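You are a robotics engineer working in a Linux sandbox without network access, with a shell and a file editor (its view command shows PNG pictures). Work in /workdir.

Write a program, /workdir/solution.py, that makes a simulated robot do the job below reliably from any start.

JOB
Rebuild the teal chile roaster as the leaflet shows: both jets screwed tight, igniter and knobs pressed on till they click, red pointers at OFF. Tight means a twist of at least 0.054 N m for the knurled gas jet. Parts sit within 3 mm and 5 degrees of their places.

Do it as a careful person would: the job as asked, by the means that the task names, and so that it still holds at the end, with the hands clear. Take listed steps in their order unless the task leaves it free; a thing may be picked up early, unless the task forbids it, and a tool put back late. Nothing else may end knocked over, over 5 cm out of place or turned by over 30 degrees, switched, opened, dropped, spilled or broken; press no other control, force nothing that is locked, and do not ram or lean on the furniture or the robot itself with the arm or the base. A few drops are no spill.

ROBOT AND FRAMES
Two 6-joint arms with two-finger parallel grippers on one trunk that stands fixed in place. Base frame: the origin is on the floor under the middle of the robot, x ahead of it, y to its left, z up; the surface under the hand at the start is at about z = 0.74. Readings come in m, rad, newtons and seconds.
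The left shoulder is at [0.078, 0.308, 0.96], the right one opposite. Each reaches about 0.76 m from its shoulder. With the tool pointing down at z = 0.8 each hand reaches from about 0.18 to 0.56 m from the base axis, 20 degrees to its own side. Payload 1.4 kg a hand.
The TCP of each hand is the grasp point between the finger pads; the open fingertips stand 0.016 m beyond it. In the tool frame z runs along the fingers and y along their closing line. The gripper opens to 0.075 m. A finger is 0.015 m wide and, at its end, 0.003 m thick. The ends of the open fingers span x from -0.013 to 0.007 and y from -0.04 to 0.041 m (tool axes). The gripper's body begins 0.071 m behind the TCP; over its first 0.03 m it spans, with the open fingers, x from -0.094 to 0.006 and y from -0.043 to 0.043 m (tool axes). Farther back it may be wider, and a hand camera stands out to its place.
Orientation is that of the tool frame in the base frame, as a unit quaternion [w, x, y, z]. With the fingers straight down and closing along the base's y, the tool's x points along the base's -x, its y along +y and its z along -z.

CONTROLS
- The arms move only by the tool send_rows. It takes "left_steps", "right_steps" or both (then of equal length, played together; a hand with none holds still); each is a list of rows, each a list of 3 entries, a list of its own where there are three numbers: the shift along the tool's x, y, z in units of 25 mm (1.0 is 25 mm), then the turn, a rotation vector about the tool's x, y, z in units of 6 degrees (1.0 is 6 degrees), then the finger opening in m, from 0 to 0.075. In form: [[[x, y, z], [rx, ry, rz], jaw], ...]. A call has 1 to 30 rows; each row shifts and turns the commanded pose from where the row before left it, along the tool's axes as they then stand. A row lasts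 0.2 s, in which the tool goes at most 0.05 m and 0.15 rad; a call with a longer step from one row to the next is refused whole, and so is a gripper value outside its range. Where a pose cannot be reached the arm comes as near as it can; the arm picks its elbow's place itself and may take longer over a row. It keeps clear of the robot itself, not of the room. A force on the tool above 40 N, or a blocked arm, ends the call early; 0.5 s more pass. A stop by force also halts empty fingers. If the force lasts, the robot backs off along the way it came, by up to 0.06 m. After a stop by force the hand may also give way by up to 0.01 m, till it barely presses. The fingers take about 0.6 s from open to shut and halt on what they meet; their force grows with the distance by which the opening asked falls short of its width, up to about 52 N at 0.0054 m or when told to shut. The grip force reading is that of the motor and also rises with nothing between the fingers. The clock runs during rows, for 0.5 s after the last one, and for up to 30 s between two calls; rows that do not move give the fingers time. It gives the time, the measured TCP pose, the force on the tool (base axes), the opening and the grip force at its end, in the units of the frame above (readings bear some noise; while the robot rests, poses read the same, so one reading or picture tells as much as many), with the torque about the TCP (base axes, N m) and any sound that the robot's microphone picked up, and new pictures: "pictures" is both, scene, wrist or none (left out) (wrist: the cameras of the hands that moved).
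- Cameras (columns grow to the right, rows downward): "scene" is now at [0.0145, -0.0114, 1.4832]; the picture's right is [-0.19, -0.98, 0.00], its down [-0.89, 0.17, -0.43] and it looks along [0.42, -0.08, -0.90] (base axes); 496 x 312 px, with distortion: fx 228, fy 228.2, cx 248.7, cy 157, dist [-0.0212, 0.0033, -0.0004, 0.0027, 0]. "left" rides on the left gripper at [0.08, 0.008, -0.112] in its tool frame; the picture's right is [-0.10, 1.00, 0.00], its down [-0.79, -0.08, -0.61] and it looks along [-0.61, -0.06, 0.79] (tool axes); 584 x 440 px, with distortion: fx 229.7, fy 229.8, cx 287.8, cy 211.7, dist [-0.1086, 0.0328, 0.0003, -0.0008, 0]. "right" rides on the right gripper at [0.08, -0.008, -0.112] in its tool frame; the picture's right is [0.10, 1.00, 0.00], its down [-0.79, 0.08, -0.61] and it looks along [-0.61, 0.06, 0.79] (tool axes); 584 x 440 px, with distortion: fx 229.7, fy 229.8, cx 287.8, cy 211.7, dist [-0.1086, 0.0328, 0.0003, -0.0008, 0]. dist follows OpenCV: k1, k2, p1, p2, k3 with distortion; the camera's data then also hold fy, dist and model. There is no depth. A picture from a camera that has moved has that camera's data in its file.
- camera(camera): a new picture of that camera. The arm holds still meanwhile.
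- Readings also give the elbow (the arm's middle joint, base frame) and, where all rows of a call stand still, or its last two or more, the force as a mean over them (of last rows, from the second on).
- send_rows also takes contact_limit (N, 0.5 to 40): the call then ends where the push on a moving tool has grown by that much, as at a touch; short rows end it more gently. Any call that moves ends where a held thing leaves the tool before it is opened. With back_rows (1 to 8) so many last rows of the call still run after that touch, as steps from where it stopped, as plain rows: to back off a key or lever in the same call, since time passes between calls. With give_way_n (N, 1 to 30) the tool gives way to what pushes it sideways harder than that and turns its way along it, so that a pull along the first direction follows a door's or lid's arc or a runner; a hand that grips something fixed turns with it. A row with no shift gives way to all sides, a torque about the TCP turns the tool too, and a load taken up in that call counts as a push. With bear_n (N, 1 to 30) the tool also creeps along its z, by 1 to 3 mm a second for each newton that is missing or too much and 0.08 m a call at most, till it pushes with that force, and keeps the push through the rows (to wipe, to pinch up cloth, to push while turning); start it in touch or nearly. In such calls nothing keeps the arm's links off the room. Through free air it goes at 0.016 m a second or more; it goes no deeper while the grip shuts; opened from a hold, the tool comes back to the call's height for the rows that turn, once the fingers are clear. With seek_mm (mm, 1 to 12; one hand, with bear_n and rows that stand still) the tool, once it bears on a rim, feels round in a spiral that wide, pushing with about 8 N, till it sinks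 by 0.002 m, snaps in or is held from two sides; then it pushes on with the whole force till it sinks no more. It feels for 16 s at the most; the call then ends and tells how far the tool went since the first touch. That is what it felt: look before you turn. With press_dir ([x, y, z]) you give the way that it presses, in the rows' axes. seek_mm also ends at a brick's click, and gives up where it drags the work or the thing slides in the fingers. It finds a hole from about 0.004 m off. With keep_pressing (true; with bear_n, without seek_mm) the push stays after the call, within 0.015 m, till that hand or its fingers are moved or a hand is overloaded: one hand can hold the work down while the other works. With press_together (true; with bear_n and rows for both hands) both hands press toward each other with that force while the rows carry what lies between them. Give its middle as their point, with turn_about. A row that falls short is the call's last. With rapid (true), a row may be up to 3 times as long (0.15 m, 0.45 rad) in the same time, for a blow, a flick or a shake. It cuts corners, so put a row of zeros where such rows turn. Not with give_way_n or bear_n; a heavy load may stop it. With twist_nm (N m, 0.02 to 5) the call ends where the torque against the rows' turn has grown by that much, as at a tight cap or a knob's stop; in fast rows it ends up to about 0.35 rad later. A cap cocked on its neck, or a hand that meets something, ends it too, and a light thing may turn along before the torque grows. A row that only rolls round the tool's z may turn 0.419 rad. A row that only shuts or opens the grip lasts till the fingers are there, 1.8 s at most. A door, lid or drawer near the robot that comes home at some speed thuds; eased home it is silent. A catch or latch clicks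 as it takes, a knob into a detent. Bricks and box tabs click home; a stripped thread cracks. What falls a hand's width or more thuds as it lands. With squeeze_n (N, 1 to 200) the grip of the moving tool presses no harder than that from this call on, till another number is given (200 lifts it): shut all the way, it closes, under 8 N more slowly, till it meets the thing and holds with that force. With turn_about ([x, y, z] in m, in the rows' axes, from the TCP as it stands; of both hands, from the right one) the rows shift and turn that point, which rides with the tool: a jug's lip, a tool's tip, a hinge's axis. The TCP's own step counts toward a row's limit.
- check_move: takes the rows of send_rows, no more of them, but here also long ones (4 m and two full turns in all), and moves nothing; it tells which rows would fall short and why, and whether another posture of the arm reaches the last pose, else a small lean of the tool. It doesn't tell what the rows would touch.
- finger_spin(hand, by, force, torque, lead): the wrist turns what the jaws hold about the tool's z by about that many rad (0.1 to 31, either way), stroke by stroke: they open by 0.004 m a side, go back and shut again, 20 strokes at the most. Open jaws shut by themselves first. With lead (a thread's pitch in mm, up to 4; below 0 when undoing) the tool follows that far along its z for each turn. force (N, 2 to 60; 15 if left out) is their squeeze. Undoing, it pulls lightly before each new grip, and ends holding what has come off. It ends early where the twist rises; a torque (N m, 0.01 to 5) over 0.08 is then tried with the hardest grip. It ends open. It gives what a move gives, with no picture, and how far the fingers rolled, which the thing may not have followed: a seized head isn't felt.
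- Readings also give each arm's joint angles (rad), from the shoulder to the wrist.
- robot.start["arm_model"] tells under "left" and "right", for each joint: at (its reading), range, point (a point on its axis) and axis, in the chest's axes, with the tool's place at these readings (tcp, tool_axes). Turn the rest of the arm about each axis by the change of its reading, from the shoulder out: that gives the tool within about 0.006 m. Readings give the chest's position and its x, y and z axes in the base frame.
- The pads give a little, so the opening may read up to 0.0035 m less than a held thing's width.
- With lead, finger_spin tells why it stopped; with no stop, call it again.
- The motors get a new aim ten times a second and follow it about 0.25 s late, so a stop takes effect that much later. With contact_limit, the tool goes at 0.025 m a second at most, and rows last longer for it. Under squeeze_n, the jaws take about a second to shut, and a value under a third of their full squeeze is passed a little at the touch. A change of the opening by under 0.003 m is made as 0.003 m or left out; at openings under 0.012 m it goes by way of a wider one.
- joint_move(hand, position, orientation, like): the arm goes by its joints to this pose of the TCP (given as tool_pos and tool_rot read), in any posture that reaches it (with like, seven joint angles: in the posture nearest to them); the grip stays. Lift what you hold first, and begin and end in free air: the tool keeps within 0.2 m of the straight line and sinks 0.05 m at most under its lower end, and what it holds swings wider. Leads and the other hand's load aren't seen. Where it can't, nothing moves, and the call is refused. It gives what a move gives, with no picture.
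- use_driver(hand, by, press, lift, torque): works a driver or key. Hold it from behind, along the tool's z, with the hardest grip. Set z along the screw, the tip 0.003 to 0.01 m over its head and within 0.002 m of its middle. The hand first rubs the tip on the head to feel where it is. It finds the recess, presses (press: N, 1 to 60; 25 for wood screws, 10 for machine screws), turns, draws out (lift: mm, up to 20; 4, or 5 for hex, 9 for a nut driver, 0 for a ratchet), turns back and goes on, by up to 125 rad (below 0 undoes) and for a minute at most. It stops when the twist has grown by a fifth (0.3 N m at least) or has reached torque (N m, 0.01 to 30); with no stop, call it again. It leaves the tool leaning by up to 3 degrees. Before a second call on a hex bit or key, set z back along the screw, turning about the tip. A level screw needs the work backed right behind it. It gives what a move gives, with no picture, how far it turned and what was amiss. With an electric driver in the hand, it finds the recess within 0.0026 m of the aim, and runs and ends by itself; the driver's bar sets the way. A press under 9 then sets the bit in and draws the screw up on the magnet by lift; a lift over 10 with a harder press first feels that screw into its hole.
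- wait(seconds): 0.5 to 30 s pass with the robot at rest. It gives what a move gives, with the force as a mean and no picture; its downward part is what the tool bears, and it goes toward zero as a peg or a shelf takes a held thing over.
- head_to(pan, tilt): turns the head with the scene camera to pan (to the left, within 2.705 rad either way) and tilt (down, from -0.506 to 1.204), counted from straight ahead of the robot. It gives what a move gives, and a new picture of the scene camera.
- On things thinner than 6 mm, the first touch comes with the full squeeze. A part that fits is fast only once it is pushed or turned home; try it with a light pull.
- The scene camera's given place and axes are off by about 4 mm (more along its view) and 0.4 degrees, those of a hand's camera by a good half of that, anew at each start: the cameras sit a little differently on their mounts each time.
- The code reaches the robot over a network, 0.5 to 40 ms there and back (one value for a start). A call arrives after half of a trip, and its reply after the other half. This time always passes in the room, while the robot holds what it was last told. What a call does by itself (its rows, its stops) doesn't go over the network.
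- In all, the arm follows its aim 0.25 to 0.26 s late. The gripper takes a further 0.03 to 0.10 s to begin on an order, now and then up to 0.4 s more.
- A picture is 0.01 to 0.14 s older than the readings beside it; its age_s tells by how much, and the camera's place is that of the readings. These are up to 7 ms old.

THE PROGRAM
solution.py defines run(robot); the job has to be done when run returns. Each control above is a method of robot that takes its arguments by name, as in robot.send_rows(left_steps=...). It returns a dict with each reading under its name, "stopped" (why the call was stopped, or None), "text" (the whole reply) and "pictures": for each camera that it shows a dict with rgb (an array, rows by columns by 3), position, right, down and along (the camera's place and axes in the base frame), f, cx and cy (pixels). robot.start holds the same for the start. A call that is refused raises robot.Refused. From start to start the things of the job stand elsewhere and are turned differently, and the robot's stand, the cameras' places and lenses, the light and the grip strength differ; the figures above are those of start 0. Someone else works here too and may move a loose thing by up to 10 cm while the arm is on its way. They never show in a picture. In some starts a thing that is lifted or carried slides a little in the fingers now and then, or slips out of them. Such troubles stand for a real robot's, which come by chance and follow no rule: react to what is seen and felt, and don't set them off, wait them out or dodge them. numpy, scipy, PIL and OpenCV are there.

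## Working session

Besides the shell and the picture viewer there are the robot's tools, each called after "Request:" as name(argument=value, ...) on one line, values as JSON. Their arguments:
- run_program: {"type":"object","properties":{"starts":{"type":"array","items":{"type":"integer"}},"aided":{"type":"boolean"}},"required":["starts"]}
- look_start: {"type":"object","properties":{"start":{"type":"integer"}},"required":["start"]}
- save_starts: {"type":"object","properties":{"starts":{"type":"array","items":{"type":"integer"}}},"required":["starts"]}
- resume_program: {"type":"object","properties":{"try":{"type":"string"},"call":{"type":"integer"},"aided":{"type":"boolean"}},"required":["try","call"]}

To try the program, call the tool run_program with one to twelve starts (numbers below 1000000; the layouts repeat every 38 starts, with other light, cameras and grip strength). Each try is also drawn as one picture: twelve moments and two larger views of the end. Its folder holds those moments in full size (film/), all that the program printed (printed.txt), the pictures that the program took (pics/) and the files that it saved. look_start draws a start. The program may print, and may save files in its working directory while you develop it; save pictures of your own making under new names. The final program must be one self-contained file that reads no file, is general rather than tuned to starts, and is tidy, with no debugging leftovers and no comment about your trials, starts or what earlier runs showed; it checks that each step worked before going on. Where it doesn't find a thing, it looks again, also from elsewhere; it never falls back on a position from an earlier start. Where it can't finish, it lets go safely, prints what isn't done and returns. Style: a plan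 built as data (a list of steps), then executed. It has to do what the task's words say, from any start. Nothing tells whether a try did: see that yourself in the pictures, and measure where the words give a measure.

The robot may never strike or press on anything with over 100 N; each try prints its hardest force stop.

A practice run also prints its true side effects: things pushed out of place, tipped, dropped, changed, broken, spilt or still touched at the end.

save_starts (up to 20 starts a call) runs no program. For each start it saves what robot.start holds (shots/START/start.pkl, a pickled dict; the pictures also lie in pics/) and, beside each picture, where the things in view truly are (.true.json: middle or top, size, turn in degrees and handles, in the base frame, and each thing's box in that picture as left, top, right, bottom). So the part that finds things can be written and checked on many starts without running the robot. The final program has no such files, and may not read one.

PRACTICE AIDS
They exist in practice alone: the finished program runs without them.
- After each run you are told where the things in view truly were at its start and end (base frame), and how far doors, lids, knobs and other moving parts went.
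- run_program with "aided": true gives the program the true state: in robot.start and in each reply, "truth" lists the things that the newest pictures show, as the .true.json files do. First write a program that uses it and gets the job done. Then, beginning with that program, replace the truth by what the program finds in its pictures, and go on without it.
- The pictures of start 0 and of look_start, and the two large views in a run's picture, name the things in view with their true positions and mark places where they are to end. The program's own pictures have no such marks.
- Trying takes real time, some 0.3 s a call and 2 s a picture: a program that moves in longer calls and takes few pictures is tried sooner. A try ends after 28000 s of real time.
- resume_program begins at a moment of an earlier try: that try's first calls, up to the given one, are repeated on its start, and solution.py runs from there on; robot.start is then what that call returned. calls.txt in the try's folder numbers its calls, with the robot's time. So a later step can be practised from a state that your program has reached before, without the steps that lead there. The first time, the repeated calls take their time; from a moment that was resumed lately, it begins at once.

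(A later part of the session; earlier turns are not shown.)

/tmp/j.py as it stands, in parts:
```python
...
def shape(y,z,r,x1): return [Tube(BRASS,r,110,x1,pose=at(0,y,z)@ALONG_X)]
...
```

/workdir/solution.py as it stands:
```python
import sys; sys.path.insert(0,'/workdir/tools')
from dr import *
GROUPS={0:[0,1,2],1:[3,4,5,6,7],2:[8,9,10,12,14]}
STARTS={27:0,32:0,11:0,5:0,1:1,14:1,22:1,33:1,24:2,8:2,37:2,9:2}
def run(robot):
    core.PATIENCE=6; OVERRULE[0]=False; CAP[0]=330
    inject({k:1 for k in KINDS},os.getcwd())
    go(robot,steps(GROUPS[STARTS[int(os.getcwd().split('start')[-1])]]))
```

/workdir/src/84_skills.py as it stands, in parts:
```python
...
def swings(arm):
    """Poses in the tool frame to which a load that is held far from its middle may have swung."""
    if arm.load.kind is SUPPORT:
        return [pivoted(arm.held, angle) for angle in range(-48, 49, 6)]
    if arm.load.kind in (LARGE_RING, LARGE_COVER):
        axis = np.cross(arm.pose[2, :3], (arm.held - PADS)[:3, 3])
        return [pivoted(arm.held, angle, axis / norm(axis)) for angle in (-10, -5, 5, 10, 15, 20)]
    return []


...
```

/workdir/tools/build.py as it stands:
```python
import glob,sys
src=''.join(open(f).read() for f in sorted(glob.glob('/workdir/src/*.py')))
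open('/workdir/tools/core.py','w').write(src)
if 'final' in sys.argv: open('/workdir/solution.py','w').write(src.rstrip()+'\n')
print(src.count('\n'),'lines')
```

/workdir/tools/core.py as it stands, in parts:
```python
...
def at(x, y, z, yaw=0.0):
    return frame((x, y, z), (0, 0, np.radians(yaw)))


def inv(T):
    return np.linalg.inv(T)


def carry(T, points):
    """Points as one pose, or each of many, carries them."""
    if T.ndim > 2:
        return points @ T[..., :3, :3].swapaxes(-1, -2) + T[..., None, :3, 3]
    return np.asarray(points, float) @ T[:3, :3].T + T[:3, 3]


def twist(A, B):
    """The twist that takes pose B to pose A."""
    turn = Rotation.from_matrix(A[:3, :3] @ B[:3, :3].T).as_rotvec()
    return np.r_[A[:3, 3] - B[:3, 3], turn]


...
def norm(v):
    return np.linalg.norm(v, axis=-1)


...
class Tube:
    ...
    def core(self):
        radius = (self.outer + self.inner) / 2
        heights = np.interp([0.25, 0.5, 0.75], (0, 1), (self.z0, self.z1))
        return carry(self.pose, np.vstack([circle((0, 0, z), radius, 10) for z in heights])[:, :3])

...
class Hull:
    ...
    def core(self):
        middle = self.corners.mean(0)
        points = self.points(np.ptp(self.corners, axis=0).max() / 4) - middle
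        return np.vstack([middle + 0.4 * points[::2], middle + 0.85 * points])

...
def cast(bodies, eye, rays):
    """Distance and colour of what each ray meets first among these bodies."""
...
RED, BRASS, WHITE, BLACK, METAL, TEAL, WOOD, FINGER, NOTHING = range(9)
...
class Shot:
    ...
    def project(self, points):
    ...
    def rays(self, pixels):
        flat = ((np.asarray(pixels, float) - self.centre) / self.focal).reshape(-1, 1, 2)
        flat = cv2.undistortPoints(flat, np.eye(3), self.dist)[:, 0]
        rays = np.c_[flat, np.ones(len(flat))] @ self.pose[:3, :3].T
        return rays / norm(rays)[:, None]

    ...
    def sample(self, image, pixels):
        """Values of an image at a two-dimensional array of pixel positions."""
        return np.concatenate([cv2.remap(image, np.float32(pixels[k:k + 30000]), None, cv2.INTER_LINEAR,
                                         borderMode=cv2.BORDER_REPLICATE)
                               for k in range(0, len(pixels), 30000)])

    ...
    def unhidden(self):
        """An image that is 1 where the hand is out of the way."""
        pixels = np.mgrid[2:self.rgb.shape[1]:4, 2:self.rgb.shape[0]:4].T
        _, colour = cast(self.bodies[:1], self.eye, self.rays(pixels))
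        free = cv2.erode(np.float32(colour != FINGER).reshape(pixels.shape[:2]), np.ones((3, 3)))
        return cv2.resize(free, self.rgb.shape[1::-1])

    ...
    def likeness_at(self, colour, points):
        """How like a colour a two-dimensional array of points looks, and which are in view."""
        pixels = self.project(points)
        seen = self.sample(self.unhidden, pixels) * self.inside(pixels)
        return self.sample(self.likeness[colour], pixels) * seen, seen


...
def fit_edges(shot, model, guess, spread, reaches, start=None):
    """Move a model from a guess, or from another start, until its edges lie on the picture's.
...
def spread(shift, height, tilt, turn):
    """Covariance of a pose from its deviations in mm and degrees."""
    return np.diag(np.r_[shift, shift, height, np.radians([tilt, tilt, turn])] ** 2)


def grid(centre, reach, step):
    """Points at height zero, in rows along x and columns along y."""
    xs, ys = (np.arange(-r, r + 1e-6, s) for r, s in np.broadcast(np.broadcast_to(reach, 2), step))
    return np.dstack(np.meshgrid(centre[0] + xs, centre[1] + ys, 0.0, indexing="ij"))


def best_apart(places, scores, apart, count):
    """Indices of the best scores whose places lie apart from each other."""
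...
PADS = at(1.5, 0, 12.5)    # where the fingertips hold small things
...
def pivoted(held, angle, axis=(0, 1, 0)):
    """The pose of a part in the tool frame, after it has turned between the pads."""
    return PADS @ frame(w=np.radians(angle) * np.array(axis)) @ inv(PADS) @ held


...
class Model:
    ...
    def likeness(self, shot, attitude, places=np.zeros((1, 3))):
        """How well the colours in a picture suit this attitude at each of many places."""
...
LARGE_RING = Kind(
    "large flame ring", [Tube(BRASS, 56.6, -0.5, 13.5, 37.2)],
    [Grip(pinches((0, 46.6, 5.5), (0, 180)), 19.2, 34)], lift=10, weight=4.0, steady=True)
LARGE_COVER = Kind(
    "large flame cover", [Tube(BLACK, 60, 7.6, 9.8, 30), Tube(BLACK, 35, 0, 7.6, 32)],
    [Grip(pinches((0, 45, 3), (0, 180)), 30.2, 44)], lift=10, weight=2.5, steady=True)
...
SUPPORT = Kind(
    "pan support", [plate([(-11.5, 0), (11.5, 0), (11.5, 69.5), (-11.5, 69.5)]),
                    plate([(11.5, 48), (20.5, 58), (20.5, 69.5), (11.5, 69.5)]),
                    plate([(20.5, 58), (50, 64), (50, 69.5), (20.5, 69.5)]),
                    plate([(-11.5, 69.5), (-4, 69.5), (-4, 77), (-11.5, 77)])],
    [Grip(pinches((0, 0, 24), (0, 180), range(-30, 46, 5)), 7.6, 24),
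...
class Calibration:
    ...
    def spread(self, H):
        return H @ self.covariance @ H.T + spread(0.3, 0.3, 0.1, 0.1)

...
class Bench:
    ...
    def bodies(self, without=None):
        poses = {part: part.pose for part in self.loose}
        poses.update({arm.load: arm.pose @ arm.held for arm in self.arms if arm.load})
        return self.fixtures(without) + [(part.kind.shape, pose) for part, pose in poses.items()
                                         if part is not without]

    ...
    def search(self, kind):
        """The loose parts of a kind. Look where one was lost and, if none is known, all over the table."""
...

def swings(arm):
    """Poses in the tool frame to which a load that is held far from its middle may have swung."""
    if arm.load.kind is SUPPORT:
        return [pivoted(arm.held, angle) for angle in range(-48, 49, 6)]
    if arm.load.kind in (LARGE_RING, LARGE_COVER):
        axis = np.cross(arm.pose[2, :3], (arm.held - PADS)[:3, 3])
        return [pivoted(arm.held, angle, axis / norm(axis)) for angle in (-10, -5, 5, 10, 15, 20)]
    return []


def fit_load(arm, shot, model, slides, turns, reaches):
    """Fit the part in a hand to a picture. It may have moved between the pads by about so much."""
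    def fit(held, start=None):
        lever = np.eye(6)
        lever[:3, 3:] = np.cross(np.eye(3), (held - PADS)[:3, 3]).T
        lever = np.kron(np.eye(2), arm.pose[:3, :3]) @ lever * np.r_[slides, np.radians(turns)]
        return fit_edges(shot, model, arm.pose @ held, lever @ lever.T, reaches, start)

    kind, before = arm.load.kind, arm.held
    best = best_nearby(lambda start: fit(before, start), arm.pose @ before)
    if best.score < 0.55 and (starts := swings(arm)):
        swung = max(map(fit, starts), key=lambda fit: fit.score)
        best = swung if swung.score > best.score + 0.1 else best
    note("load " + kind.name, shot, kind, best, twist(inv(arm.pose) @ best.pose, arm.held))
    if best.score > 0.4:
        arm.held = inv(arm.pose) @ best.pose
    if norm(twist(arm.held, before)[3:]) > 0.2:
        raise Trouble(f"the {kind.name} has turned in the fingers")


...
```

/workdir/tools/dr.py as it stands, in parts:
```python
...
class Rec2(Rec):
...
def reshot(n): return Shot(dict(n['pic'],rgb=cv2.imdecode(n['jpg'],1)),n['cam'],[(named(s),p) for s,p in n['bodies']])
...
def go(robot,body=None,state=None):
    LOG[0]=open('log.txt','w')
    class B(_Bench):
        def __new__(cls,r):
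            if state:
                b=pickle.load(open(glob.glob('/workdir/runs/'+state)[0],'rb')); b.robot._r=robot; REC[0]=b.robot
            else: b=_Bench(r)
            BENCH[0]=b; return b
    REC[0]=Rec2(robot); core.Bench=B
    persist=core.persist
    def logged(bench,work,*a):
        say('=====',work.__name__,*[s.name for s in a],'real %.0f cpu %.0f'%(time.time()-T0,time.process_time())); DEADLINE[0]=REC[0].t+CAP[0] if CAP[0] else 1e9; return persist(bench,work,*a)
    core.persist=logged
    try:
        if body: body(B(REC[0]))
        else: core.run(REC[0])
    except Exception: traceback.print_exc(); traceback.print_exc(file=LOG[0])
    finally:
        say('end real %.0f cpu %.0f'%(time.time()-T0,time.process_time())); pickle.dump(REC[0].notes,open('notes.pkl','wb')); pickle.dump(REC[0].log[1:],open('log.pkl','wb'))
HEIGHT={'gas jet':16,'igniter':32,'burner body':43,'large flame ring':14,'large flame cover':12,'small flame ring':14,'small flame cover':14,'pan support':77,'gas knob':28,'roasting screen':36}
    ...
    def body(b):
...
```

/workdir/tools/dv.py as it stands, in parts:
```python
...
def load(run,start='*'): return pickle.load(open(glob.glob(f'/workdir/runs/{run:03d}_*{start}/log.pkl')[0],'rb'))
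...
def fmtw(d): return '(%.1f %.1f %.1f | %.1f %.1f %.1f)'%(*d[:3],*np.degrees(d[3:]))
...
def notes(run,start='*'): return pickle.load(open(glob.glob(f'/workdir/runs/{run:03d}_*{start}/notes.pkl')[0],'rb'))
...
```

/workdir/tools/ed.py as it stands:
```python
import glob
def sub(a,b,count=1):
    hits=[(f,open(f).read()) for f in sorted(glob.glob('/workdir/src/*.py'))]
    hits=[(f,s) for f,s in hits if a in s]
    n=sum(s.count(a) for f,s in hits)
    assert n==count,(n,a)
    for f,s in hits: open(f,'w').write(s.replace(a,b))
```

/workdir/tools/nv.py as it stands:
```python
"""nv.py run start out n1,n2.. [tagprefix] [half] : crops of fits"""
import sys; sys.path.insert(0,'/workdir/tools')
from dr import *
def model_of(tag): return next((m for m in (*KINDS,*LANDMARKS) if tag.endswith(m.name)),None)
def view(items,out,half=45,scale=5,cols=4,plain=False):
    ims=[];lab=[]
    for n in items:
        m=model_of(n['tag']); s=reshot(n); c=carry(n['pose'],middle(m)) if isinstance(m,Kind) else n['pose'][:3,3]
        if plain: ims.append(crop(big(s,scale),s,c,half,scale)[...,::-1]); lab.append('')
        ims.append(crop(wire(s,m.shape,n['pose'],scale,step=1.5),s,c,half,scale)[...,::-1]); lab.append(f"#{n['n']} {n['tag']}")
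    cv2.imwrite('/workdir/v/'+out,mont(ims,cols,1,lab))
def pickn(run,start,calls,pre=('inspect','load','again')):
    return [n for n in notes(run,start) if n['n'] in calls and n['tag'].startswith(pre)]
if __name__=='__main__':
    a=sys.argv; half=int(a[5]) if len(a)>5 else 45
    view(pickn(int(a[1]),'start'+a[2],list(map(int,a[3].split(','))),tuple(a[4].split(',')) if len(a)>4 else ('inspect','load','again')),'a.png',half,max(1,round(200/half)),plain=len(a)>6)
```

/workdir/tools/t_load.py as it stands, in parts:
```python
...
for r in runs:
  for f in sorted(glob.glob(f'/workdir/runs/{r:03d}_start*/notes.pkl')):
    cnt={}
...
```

```bash
cd /workdir/tools; cat > /tmp/e1.py <<'E'
from ed import sub
sub('''        """An image that is 1 where the hand is out of the way."""
        pixels = np.mgrid[2:self.rgb.shape[1]:4, 2:self.rgb.shape[0]:4].T
        _, colour = cast(self.bodies[:1], self.eye, self.rays(pixels))''','''        """An image that is 1 where the hands are out of the way."""
        pixels = np.mgrid[2:self.rgb.shape[1]:4, 2:self.rgb.shape[0]:4].T
        _, colour = cast([body for body in self.bodies if body[0][0].colour == FINGER], self.eye, self.rays(pixels))''')
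sub('''def swings(arm):
    """Poses in the tool frame to which a load that is held far from its middle may have swung."""
    if arm.load.kind is SUPPORT:
        return [pivoted(arm.held, angle) for angle in range(-48, 49, 6)]
''','''def swings(arm, shot):
    """Poses in the tool frame to which a load that is held far from its middle may have swung or slid."""
    if arm.load.kind is SUPPORT:
        slides = np.array([at(x, 0, z) for x, z, _ in grid((0, 0), 39, 3).reshape(-1, 3)])
        poses = np.vstack([slides @ pivoted(arm.held, angle) for angle in range(-90, 91, 5)])
        poses = poses[norm(carry(poses, SUPPORT.surface) - PADS[:3, 3]).min(1) < 9]
        like, seen = shot.likeness_at(BLACK, carry(arm.pose @ poses, SUPPORT.surface[::3]))
        ends = carry(poses, np.array([(0, 0, 0), (50, 0, 67)])).reshape(-1, 6)
        return list(poses[best_apart(ends, (2 * like - seen).sum(1), 7, 20)])
''')
sub('''    if best.score < 0.55 and (starts := swings(arm)):
        swung = max(map(fit, starts), key=lambda fit: fit.score)
''','''    if best.score < 0.65 and (starts := swings(arm, shot)):
        swung = max(map(fit, starts), key=lambda fit: fit.score * min(fit.count, 50))
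''')
E
PYTHONPATH=$PYTHONPATH:/workdir/tools python /tmp/e1.py; python build.py; grep -n "^def carry" -A8 core.py; grep -n "def fit_edges" -A32 core.py; sed -n 1,40p ../src/51_hand.py
cat > t_sw.py <<'E'
import sys; sys.path.insert(0,'/workdir/tools')
from nv import *
import core
class A: pass
class L: kind=SUPPORT
got=[]
core.note=lambda tag,*a: got.append(a)
items=[]
for r in eval(sys.argv[1]):
  for f in sorted(glob.glob(f'/workdir/runs/{r:03d}_start*/notes.pkl')):
    txt=open(f.replace('notes.pkl','log.txt')).read()
    for n in pickle.load(open(f,'rb')):
        if n['tag']!='load pan support': continue
        import re
        m=re.search(r'#%d t\d+ load pan support .*? s(\d\.\d+) n(\d+) (\(.*?\))'%n['n'],txt)
        sc=float(m[1])
        if sc>=0.65: continue
        s=reshot(n); hands=[p for nm,p in n['bodies'] if isinstance(nm,int)]
        if len(hands)<2: continue
        a=A(); a.pose=hands[1]; a.load=L
        sup=[p for nm,p in n['bodies'] if nm=='pan support']; before=min(sup,key=lambda p:norm((p-a.pose)[:3,3]))
        a.held=inv(a.pose)@before; t=time.time()
        try: core.fit_load(a,s,SUPPORT,(3, 0.1, 3), (0.1, 3, 0.1), (6, 4, 3, 2, 2))
        except Trouble as e: pass
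        fit=got[-1][2]
        print(f.split('/')[-2],n['n'],'old',sc,m[2],'new %.2f n%d'%(fit.score,fit.count),fmtw(twist(fit.pose,before)),'%.1fs'%(time.time()-t),flush=True)
        items.append(dict(n,pose=fit.pose))
view(items[:24],'a.png',75,2,cols=6)
E
python t_sw.py "[53]"
```

```text
2352 lines
48:def carry(T, points):
49-    """Points as one pose, or each of many, carries them."""
50-    if T.ndim > 2:
51-        return points @ T[..., :3, :3].swapaxes(-1, -2) + T[..., None, :3, 3]
52-    return np.asarray(points, float) @ T[:3, :3].T + T[:3, 3]
53-
54-
55-def twist(A, B):
56-    """The twist that takes pose B to pose A."""
--
170:def carry_edges(T, edges):
171-    return np.hstack([carry(T, edges[:, :3]), edges[:, 3:6] @ T[:3, :3].T, edges[:, 6:]])
172-
173-
174-def shadow(points):
175-    return points[ConvexHull(points[:, :2]).vertices]
176-
177-
178-class Tube:
480:def fit_edges(shot, model, guess, spread, reaches, start=None):
481-    """Move a model from a guess, or from another start, until its edges lie on the picture's.
482-
483-    spread is the covariance of the guess, and reaches are the distances in
484-    pixels over which edges are looked for, round by round. Blur may swell or
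485-    shrink the whole outline a little, which is fitted along with the pose."""
486-    pose, prior = guess if start is None else start, block_diag(inv(spread), model.swell ** -2)
487-    for reach in reaches:
488-        try:
489-            points, pixels, normals, offset, weight = model.measure(shot, pose, reach)
490-        except Unseen:
491-            return Fit(guess, 0.0, 0, 0 * spread)
492-        shifts = np.stack([((shot.project(points + 0.1 * e) - pixels) * normals).sum(1) / 0.1
493-                           for e in np.eye(3)], 1)
494-        J = np.c_[shifts, np.cross(points - pose[:3, 3], shifts), np.ones(len(points))]
495-        step, pull = np.zeros(7), prior @ np.r_[twist(pose, guess), 0]
496-        for k in range(6):
497-            scale = max(0.6, 0.6 * reach * 0.7 ** k)
498-            robust = weight / (1 + ((offset - J @ step) / scale) ** 2) ** 2
499-            information = J.T @ (J * robust[:, None])
500-            step = np.linalg.solve(information + prior, J.T @ (robust * offset) - pull)
501-        pose = nudge(pose, step[:6])
502-    score = weight[abs(offset - J @ step) < 1].sum() / max(20, len(weight))
503-    information -= np.outer(information[6], information[6]) / (information + prior)[6, 6]
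504-    return Fit(pose, score, len(weight), information[:6, :6])
505-
506-
507-def spread(shift, height, tilt, turn):
508-    """Covariance of a pose from its deviations in mm and degrees."""
509-    return np.diag(np.r_[shift, shift, height, np.radians([tilt, tilt, turn])] ** 2)
510-
511-
512-def grid(centre, reach, step):
# ------------------------------------------------------------- the gripper

FINGER_FACES = ([(6.5, 16), (-3, 15.5), (-12, 7), (-18, 0), (-34, -20), (6.5, -20)],    # x, z
                [(6.5, -20), (-34, -20), (-60, -40), (-100, -57), (-100, -66), (7, -66)])
HAND_BODY = [box(FINGER, (-100, 7), (-45, 45), (-101, -66)),
             box(FINGER, (-76, -12), (-32, 32), (-200, -101))]
CAMERA_BODY = [box(FINGER, (62, 93), (-26, 26), (-138, -100))]
HAND_CORNERS = np.array([(x, sign * y, z) for sign in (1, -1) for x, y, z in (
    (5, 22, 16), (-12, 25, 7), (-34, 31, -20), (6, 31, -20), (-60, 36, -40), (-100, 45, -57),
    (7, 45, -66), (-100, 45, -101), (93, 26, -100), (93, 26, -138))])
PADS = at(1.5, 0, 12.5)    # where the fingertips hold small things


def finger_part(face, opening):
    corners = np.array([(x, opening / 2 + y, z) for x, z in face
                        for y in (0, np.interp(-z, (-16, 20, 66), (2.5, 11, 24)))])
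    return [Hull(FINGER, corners * (1, sign, 1)) for sign in (1, -1)]


@cache
def hand_shape(opening):
    """The gripper in the tool frame, without its camera."""
    return [solid for face in FINGER_FACES for solid in finger_part(face, opening)] + HAND_BODY


@cache
def hand_points(opening):
    """Points on the two fingertips, and on the rest of the hand."""
    shape = hand_shape(opening)
    return points_on(shape[:2], 5), np.vstack([points_on(shape[2:4], 8), points_on(shape[4:] + CAMERA_BODY, 16)])


def drawn_back(T, height):
    """A hand's pose, or each of many, raised in the plane of its finger pads."""
    way = (0, 0, 1) - T[..., 2:3, 1] * T[..., :3, 1]
    out = T.copy()
    out[..., :3, 3] += height * way / np.maximum(way[..., 2:], 0.3)
    return out


053_start37 132 old 0.28 39 new 0.82 n40 (9.3 -7.9 -28.7 | 0.4 0.4 -0.0) 1.2s
053_start37 189 old 0.27 47 new 0.15 n35 (0.0 -0.0 -0.1 | 0.1 0.2 -0.0) 1.0s
053_start8 173 old 0.57 68 new 0.54 n69 (-2.9 -3.7 1.0 | -3.4 2.6 0.0) 1.1s
053_start8 248 old 0.24 62 new 0.24 n62 (3.3 4.3 -0.3 | 0.2 -0.2 0.0) 0.7s
053_start8 307 old 0.23 53 new 0.24 n53 (2.9 3.7 1.2 | 2.4 -1.9 0.0) 0.9s
053_start8 373 old 0.22 67 new 0.85 n79 (30.9 -24.1 11.4 | -40.4 -52.1 -0.4) 1.2s
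053_start8 428 old 0.3 48 new 0.40 n68 (-31.5 24.9 16.7 | 54.9 70.1 -1.0) 1.1s
053_start8 485 old 0.26 49 new 0.37 n57 (17.8 -13.9 -27.6 | -28.4 -36.5 0.1) 1.3s
053_start8 555 old 0.54 84 new 0.29 n56 (-2.2 -0.3 3.9 | -0.0 2.3 0.2) 1.1s
053_start8 565 old 0.48 55 new 0.48 n55 (2.2 0.0 0.2 | 0.0 -1.1 0.0) 1.3s
053_start8 623 old 0.19 37 new 0.66 n78 (-32.7 -0.3 3.4 | -0.5 59.6 0.1) 1.1s
053_start9 154 old 0.37 39 new 0.91 n46 (23.5 -26.3 -40.9 | -3.9 -3.5 0.0) 1.4s
053_start9 211 old 0.4 39 new 0.80 n40 (21.1 -22.8 -32.3 | -2.5 -2.2 -0.1) 1.1s
053_start9 221 old 0.27 41 new 0.40 n30 (-5.1 4.9 24.8 | 39.5 34.9 1.2) 1.3s
053_start9 278 old 0.21 29 new 0.27 n63 (12.0 -12.9 29.5 | -36.9 -33.6 0.4) 1.2s
053_start9 312 old 0.38 78 new 0.53 n72 (-10.0 0.1 27.4 | 0.0 -0.3 0.0) 1.3s
053_start9 477 old 0.34 23 new 0.46 n65 (9.8 -10.4 21.4 | -41.7 -37.0 1.2) 1.1s
```

View /workdir/v/a.png

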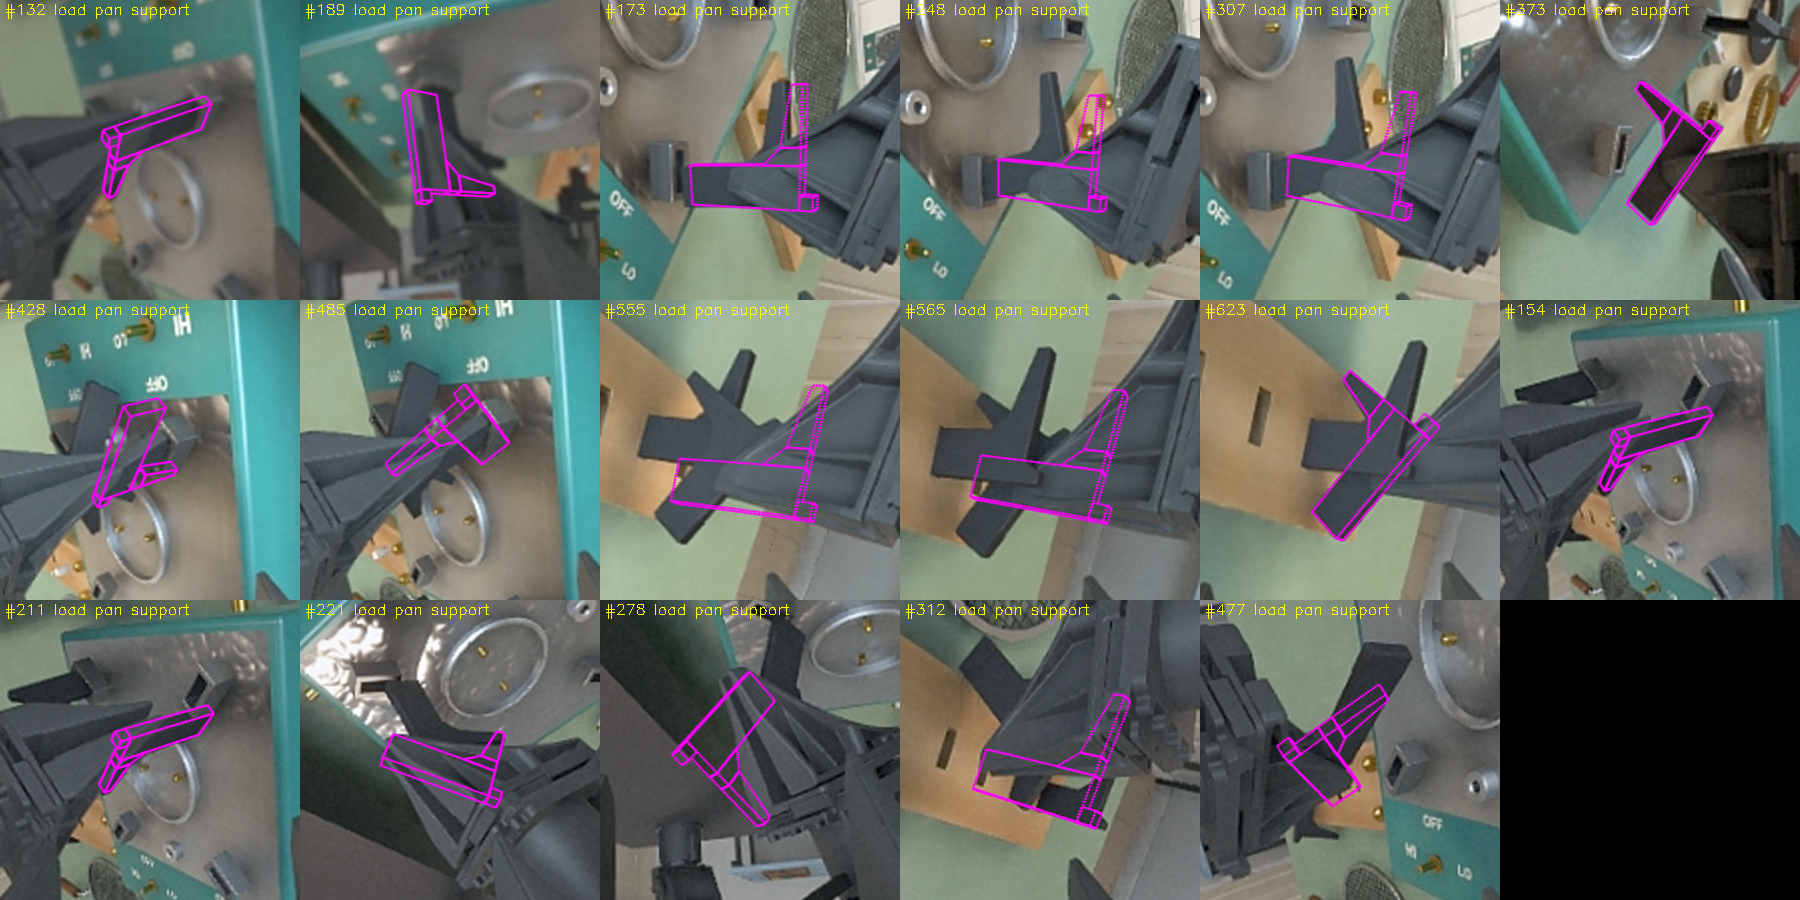

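```bash
cd /workdir/tools; cat > t_sw2.py <<'E'
from nv import *
import core
ims=[]
for n in notes(53,'start8'):
    if n['tag']=='load pan support' and n['n'] in (173,248,307):
        s=reshot(n); hand=[p for nm,p in n['bodies'] if isinstance(nm,int)][1]
        before=min([p for nm,p in n['bodies'] if nm=='pan support'],key=lambda p:norm((p-hand)[:3,3]))
        out=[]
        for dz in range(0,33,4):
            f=fit_edges(s,SUPPORT,before@at(0,0,-dz),spread(2,3,2,2),(6,4,3,2,2)); out.append('%d:%.2f/%d'%(dz,f.score,f.count))
        print(n['n'],*out)
        ims+= [s.rgb[...,::-1],cv2.cvtColor(np.uint8(255*s.likeness[BLACK]*(0.4+0.6*s.unhidden)),cv2.COLOR_GRAY2BGR)]
cv2.imwrite('/workdir/v/a.png',np.vstack([np.hstack(ims[0::2]),np.hstack(ims[1::2])]))
E
python t_sw2.py
```

```text
173 0:0.29/57 4:0.24/63 8:0.51/72 12:0.50/71 16:0.42/66 20:0.32/60 24:0.32/59 28:0.34/57 32:0.38/57
248 0:0.10/51 4:0.10/61 8:0.14/69 12:0.16/63 16:0.20/61 20:0.23/56 24:0.19/53 28:0.27/52 32:0.30/49
307 0:0.07/59 4:0.13/68 8:0.15/78 12:0.18/69 16:0.17/66 20:0.17/64 24:0.25/58 28:0.29/58 32:0.21/56
```

View /workdir/v/a.png

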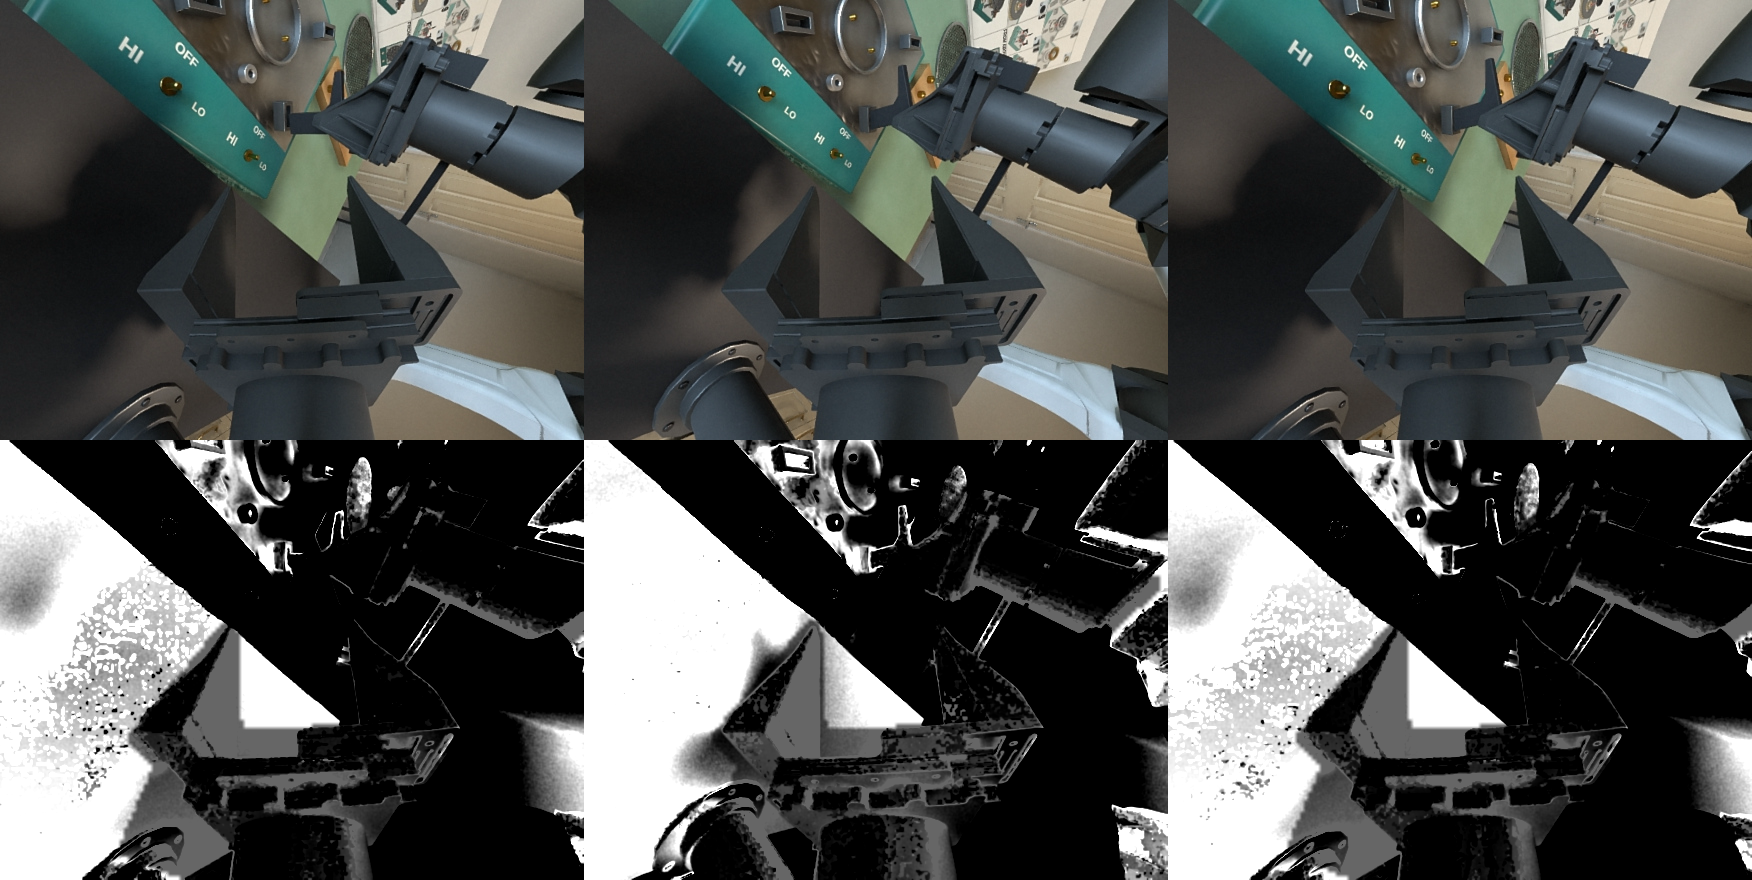

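```bash
cd /workdir/tools; cat > /tmp/e1.py <<'E'
from ed import sub
sub('''        like, seen = shot.likeness_at(BLACK, carry(arm.pose @ poses, SUPPORT.surface[::3]))
        ends = carry(poses, np.array([(0, 0, 0), (50, 0, 67)])).reshape(-1, 6)
        return list(poses[best_apart(ends, (2 * like - seen).sum(1), 7, 20)])
''','''        ends = carry(poses, np.array([(0, 0, 0), (50, 0, 67)])).reshape(-1, 6)
        return list(poses[best_apart(ends, plate_contrast(shot, arm.pose @ poses), 7, 25)])
''')
sub('''def swings(arm, shot):''','''def plate_contrast(shot, poses):
    """How much darker a support is than what lies just beside it, for each of many poses."""
    plane = grid((20, 38), (42, 50), 4).reshape(-1, 3)[:, [0, 2, 1]]
    gaps = norm(plane[:, None] - (inner := SUPPORT.cores[BLACK] * (1, 0, 1)))
    beside = abs(norm(plane[:, None] - SUPPORT.surface * (1, 0, 1)).min(1) - 6.5) < 1.5
    inside, outside = (shot.project(carry(poses, points)) for points in (inner[gaps[beside].argmin(1)], plane[beside]))
    seen = shot.sample(shot.unhidden, inside) * shot.sample(shot.unhidden, outside)
    darkness = shot.bands[..., BLACK]
    return (seen * np.clip(shot.sample(darkness, inside) - shot.sample(darkness, outside), -0.3, 0.3)).sum(1)


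def swings(arm, shot):''')
E
PYTHONPATH=$PYTHONPATH:/workdir/tools python /tmp/e1.py; python build.py; python t_sw.py "[53]"; grep -n "def core" -A5 core.py
```

```text
2362 lines
053_start37 132 old 0.28 39 new 0.98 n42 (5.6 -4.8 -22.2 | 6.1 7.4 -0.1) 1.5s
053_start37 189 old 0.27 47 new 0.97 n33 (13.1 -11.1 -26.0 | -2.9 -3.5 0.0) 1.2s
053_start8 173 old 0.57 68 new 0.83 n79 (-3.9 -5.0 -7.1 | -5.0 3.8 0.0) 1.4s
053_start8 248 old 0.24 62 new 0.95 n61 (-0.2 -0.4 -15.9 | -12.9 10.1 -0.1) 1.3s
053_start8 307 old 0.23 53 new 0.96 n54 (-1.0 -1.3 -15.7 | -13.5 10.6 -0.1) 1.3s
053_start8 373 old 0.22 67 new 0.84 n79 (30.9 -24.1 11.3 | -40.4 -52.1 -0.4) 1.5s
053_start8 428 old 0.3 48 new 0.64 n53 (-0.4 0.0 -19.9 | 13.0 16.6 -0.2) 1.3s
053_start8 485 old 0.26 49 new 0.72 n51 (-1.0 0.7 -19.2 | 13.3 17.1 -0.0) 1.4s
053_start8 555 old 0.54 84 new 0.73 n83 (-28.6 -1.0 7.1 | -1.0 58.9 4.1) 1.3s
053_start8 565 old 0.48 55 new 0.65 n82 (-35.6 -0.1 5.9 | -0.2 64.4 -0.2) 1.5s
053_start8 623 old 0.19 37 new 0.67 n79 (-32.5 -0.3 3.7 | -0.5 60.6 0.1) 1.3s
053_start9 154 old 0.37 39 new 0.54 n71 (-14.8 16.6 12.7 | 69.2 61.7 0.0) 1.5s
053_start9 211 old 0.4 39 new 0.58 n38 (27.9 -30.3 -41.6 | -12.7 -11.3 -0.3) 1.2s
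053_start9 221 old 0.27 41 new 0.55 n49 (16.8 -17.4 -46.1 | -4.9 -4.3 -0.1) 1.4s
053_start9 278 old 0.21 29 new 0.35 n59 (-31.5 34.7 3.8 | 21.0 19.2 -0.2) 1.3s
053_start9 312 old 0.38 78 new 0.57 n74 (-13.7 0.1 27.4 | -0.0 2.9 -0.0) 1.5s
053_start9 477 old 0.34 23 new 0.30 n29 (-0.8 0.9 -0.5 | -0.6 -0.6 0.0) 1.3s
190:    def core(self):
191-        radius = (self.outer + self.inner) / 2
192-        heights = np.interp([0.25, 0.5, 0.75], (0, 1), (self.z0, self.z1))
193-        return carry(self.pose, np.vstack([circle((0, 0, z), radius, 10) for z in heights])[:, :3])
194-
195-    def footprint(self, pose):
--
245:    def core(self):
246-        middle = self.corners.mean(0)
247-        points = self.points(np.ptp(self.corners, axis=0).max() / 4) - middle
248-        return np.vstack([middle + 0.4 * points[::2], middle + 0.85 * points])
249-
250-    def footprint(self, pose):
```

View /workdir/v/a.png

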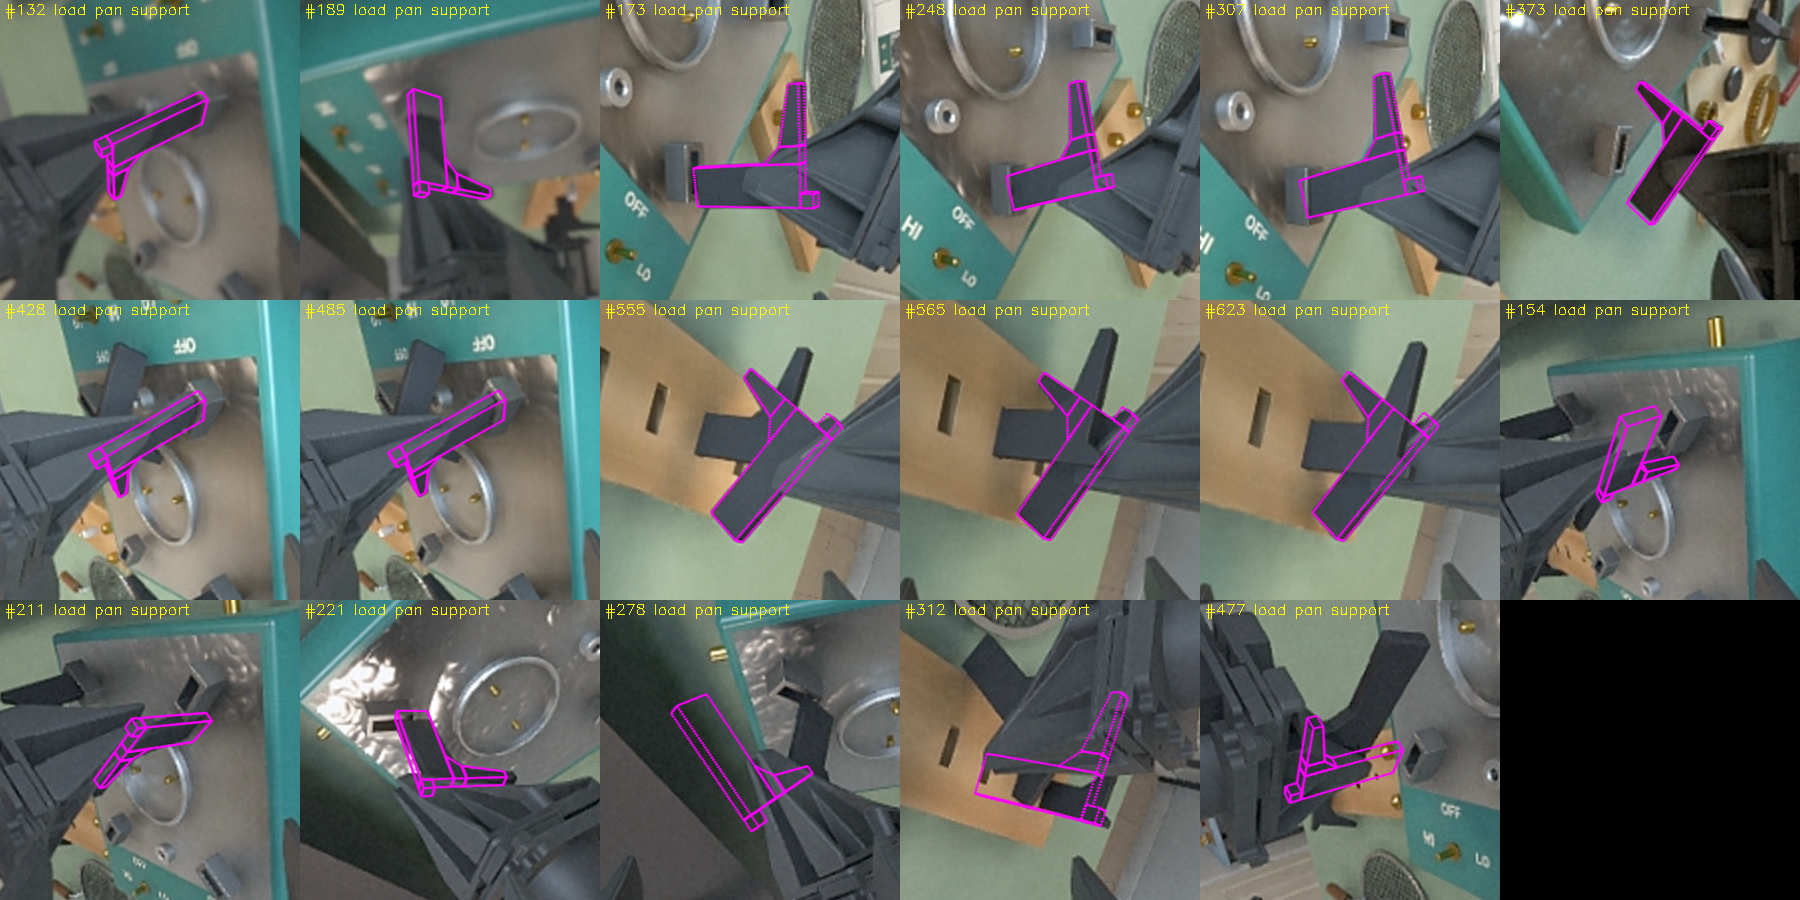

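```bash
cd /workdir/tools; cat > /tmp/e1.py <<'E'
from ed import sub
import re
s=open('/workdir/src/84_skills.py').read()
a=s.index('def plate_contrast'); b=s.index('    if arm.load.kind in (LARGE_RING, LARGE_COVER):\n        axis')
s=s[:a]+'''def slid_supports(arm, shot):
    """Of all ways in which the pads may hold a support, those where it is darker than what lies beside it."""
    plane = grid((20, 38), (42, 50), 3).reshape(-1, 3)[:, [0, 2, 1]]
    gaps = norm(plane[:, None] - SUPPORT.surface * (1, 0, 1)).min(1)
    spots, beside = plane[gaps < 8], plane[abs(gaps - 6.5) < 1.5][::2]
    within = (cores := SUPPORT.cores[BLACK] * (1, 0, 1))[norm(beside[:, None] - cores).argmin(1)]
    poses = np.array([[pivoted(arm.held, angle)] * len(spots) for angle in range(-110, 111, 5)])
    poses[..., :3, 3] += (PADS[:3, 3] - carry(poses[:, 0], spots)) * (1, 0, 1)
    poses, darkness = poses.reshape(-1, 4, 4), shot.bands[..., BLACK]
    inner, outer = (shot.project(carry(arm.pose @ poses, points)) for points in (within, beside))
    contrast = np.clip(shot.sample(darkness, inner) - shot.sample(darkness, outer), -0.3, 0.3)
    seen = shot.sample(shot.unhidden, inner) * shot.sample(shot.unhidden, outer)
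    ends = carry(poses, np.array([(0, 0, 0), (50, 0, 67)])).reshape(-1, 6)
    return list(poses[best_apart(ends, (seen * contrast).sum(1), 7, 25)])


def swings(arm, shot):
    """Poses in the tool frame to which a load that is held far from its middle may have swung."""
    if arm.load.kind is SUPPORT:
        return slid_supports(arm, shot)
'''+s[b:]
open('/workdir/src/84_skills.py','w').write(s)
E
PYTHONPATH=$PYTHONPATH:/workdir/tools python /tmp/e1.py; python build.py; python t_sw.py "[53]"; cp ../v/a.png ../v/b.png;  python t_sw.py "[52,51,50,49,48,47,46]"
```

```text
2363 lines
053_start37 132 old 0.28 39 new 0.95 n42 (5.6 -4.8 -22.1 | 6.1 7.5 -0.1) 1.4s
053_start37 189 old 0.27 47 new 0.97 n33 (13.2 -11.2 -26.3 | -3.1 -3.8 0.0) 1.2s
053_start8 173 old 0.57 68 new 0.82 n79 (-3.9 -5.0 -7.2 | -4.9 3.8 0.0) 1.3s
053_start8 248 old 0.24 62 new 0.95 n62 (-0.2 -0.4 -15.7 | -13.2 10.3 -0.1) 1.2s
053_start8 307 old 0.23 53 new 0.96 n54 (-0.9 -1.2 -16.0 | -13.2 10.3 -0.0) 1.3s
053_start8 373 old 0.22 67 new 0.85 n79 (30.8 -24.0 11.4 | -40.5 -52.1 -0.4) 1.2s
053_start8 428 old 0.3 48 new 0.67 n49 (0.1 -0.4 -20.5 | 12.8 16.3 -0.2) 1.3s
053_start8 485 old 0.26 49 new 0.45 n63 (-36.2 28.2 24.6 | 64.5 82.9 -0.2) 1.2s
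053_start8 555 old 0.54 84 new 0.75 n62 (19.2 3.4 -43.9 | 0.1 -3.2 -0.2) 1.4s
053_start8 565 old 0.48 55 new 0.65 n82 (-35.5 -0.1 6.0 | -0.2 64.5 -0.2) 1.3s
053_start8 623 old 0.19 37 new 0.67 n79 (-32.6 -0.3 3.6 | -0.5 60.3 0.1) 1.4s
053_start9 154 old 0.37 39 new 0.48 n71 (-12.9 14.4 22.5 | 73.7 65.7 0.0) 1.2s
053_start9 211 old 0.4 39 new 0.34 n53 (44.8 -51.1 16.9 | -77.8 -68.9 -2.0) 1.4s
053_start9 221 old 0.27 41 new 0.53 n49 (16.5 -17.2 -43.7 | -3.9 -3.4 -0.1) 1.3s
053_start9 278 old 0.21 29 new 0.38 n84 (-49.2 54.4 27.4 | 29.4 26.8 -0.3) 1.5s
053_start9 312 old 0.38 78 new 0.52 n73 (-10.4 0.1 27.7 | -0.0 0.2 0.0) 1.2s
053_start9 477 old 0.34 23 new 0.30 n29 (-0.8 0.9 -0.5 | -0.6 -0.6 0.0) 1.3s
052_start24 914 old 0.36 35 new 0.42 n45 (30.2 -34.9 -12.4 | -57.1 -49.6 0.3) 1.2s
052_start35 673 old 0.41 26 new 0.59 n22 (3.6 -4.6 -18.6 | 9.0 7.0 0.0) 1.1s
052_start8 946 old 0.62 54 new 0.62 n53 (1.0 1.3 0.1 | -2.1 1.7 -0.0) 1.2s
049_start11 845 old 0.62 29 new 0.63 n29 (3.0 -3.0 -3.1 | -1.1 -1.1 -0.0) 1.1s
049_start27 655 old 0.55 32 new 0.52 n32 (-1.9 -1.8 -3.0 | -1.9 2.0 0.0) 1.2s
049_start27 713 old 0.56 45 new 0.88 n41 (1.2 1.2 -10.1 | 7.4 -7.8 -0.0) 1.1s
049_start27 760 old 0.6 16 new 0.60 n16 (-2.7 2.8 0.9 | 1.0 1.0 -0.0) 1.1s
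049_start30 619 old 0.59 68 new 0.73 n41 (1.8 0.0 3.9 | 0.1 -9.1 0.0) 1.1s
049_start30 679 old 0.6 44 new 0.58 n44 (0.7 0.0 0.5 | -0.0 3.5 -0.0) 1.1s
049_start32 760 old 0.59 70 new 0.58 n70 (-3.7 -0.1 1.9 | 0.0 -1.1 -0.0) 1.1s
049_start32 803 old 0.61 31 new 0.63 n30 (-2.2 1.6 -0.8 | -0.5 -0.6 0.0) 1.2s
049_start33 738 old 0.63 35 new 0.63 n35 (0.7 -0.7 -1.6 | -0.6 -0.6 0.0) 1.2s
049_start35 938 old 0.49 34 new 0.52 n34 (0.1 -0.1 -1.1 | -1.1 -0.8 0.0) 1.3s
049_start35 970 old 0.47 28 new 0.51 n28 (0.8 0.6 1.3 | 0.6 -0.9 -0.0) 1.1s
049_start35 1044 old 0.58 28 new 0.61 n28 (-1.1 1.5 -0.7 | -0.5 -0.3 0.0) 1.2s
046_start11 706 old 0.61 23 new 0.62 n23 (3.8 -4.1 -0.4 | -0.9 -0.8 0.0) 1.2s
046_start22 848 old 0.51 18 new 0.56 n18 (-1.4 -1.3 1.1 | -0.2 0.2 0.0) 1.2s
046_start27 717 old 0.61 23 new 0.61 n23 (2.5 2.4 -0.6 | 0.3 -0.3 0.0) 1.1s
046_start32 841 old 0.64 19 new 0.64 n19 (1.8 2.3 -0.8 | 0.8 -0.6 0.0) 1.1s
```

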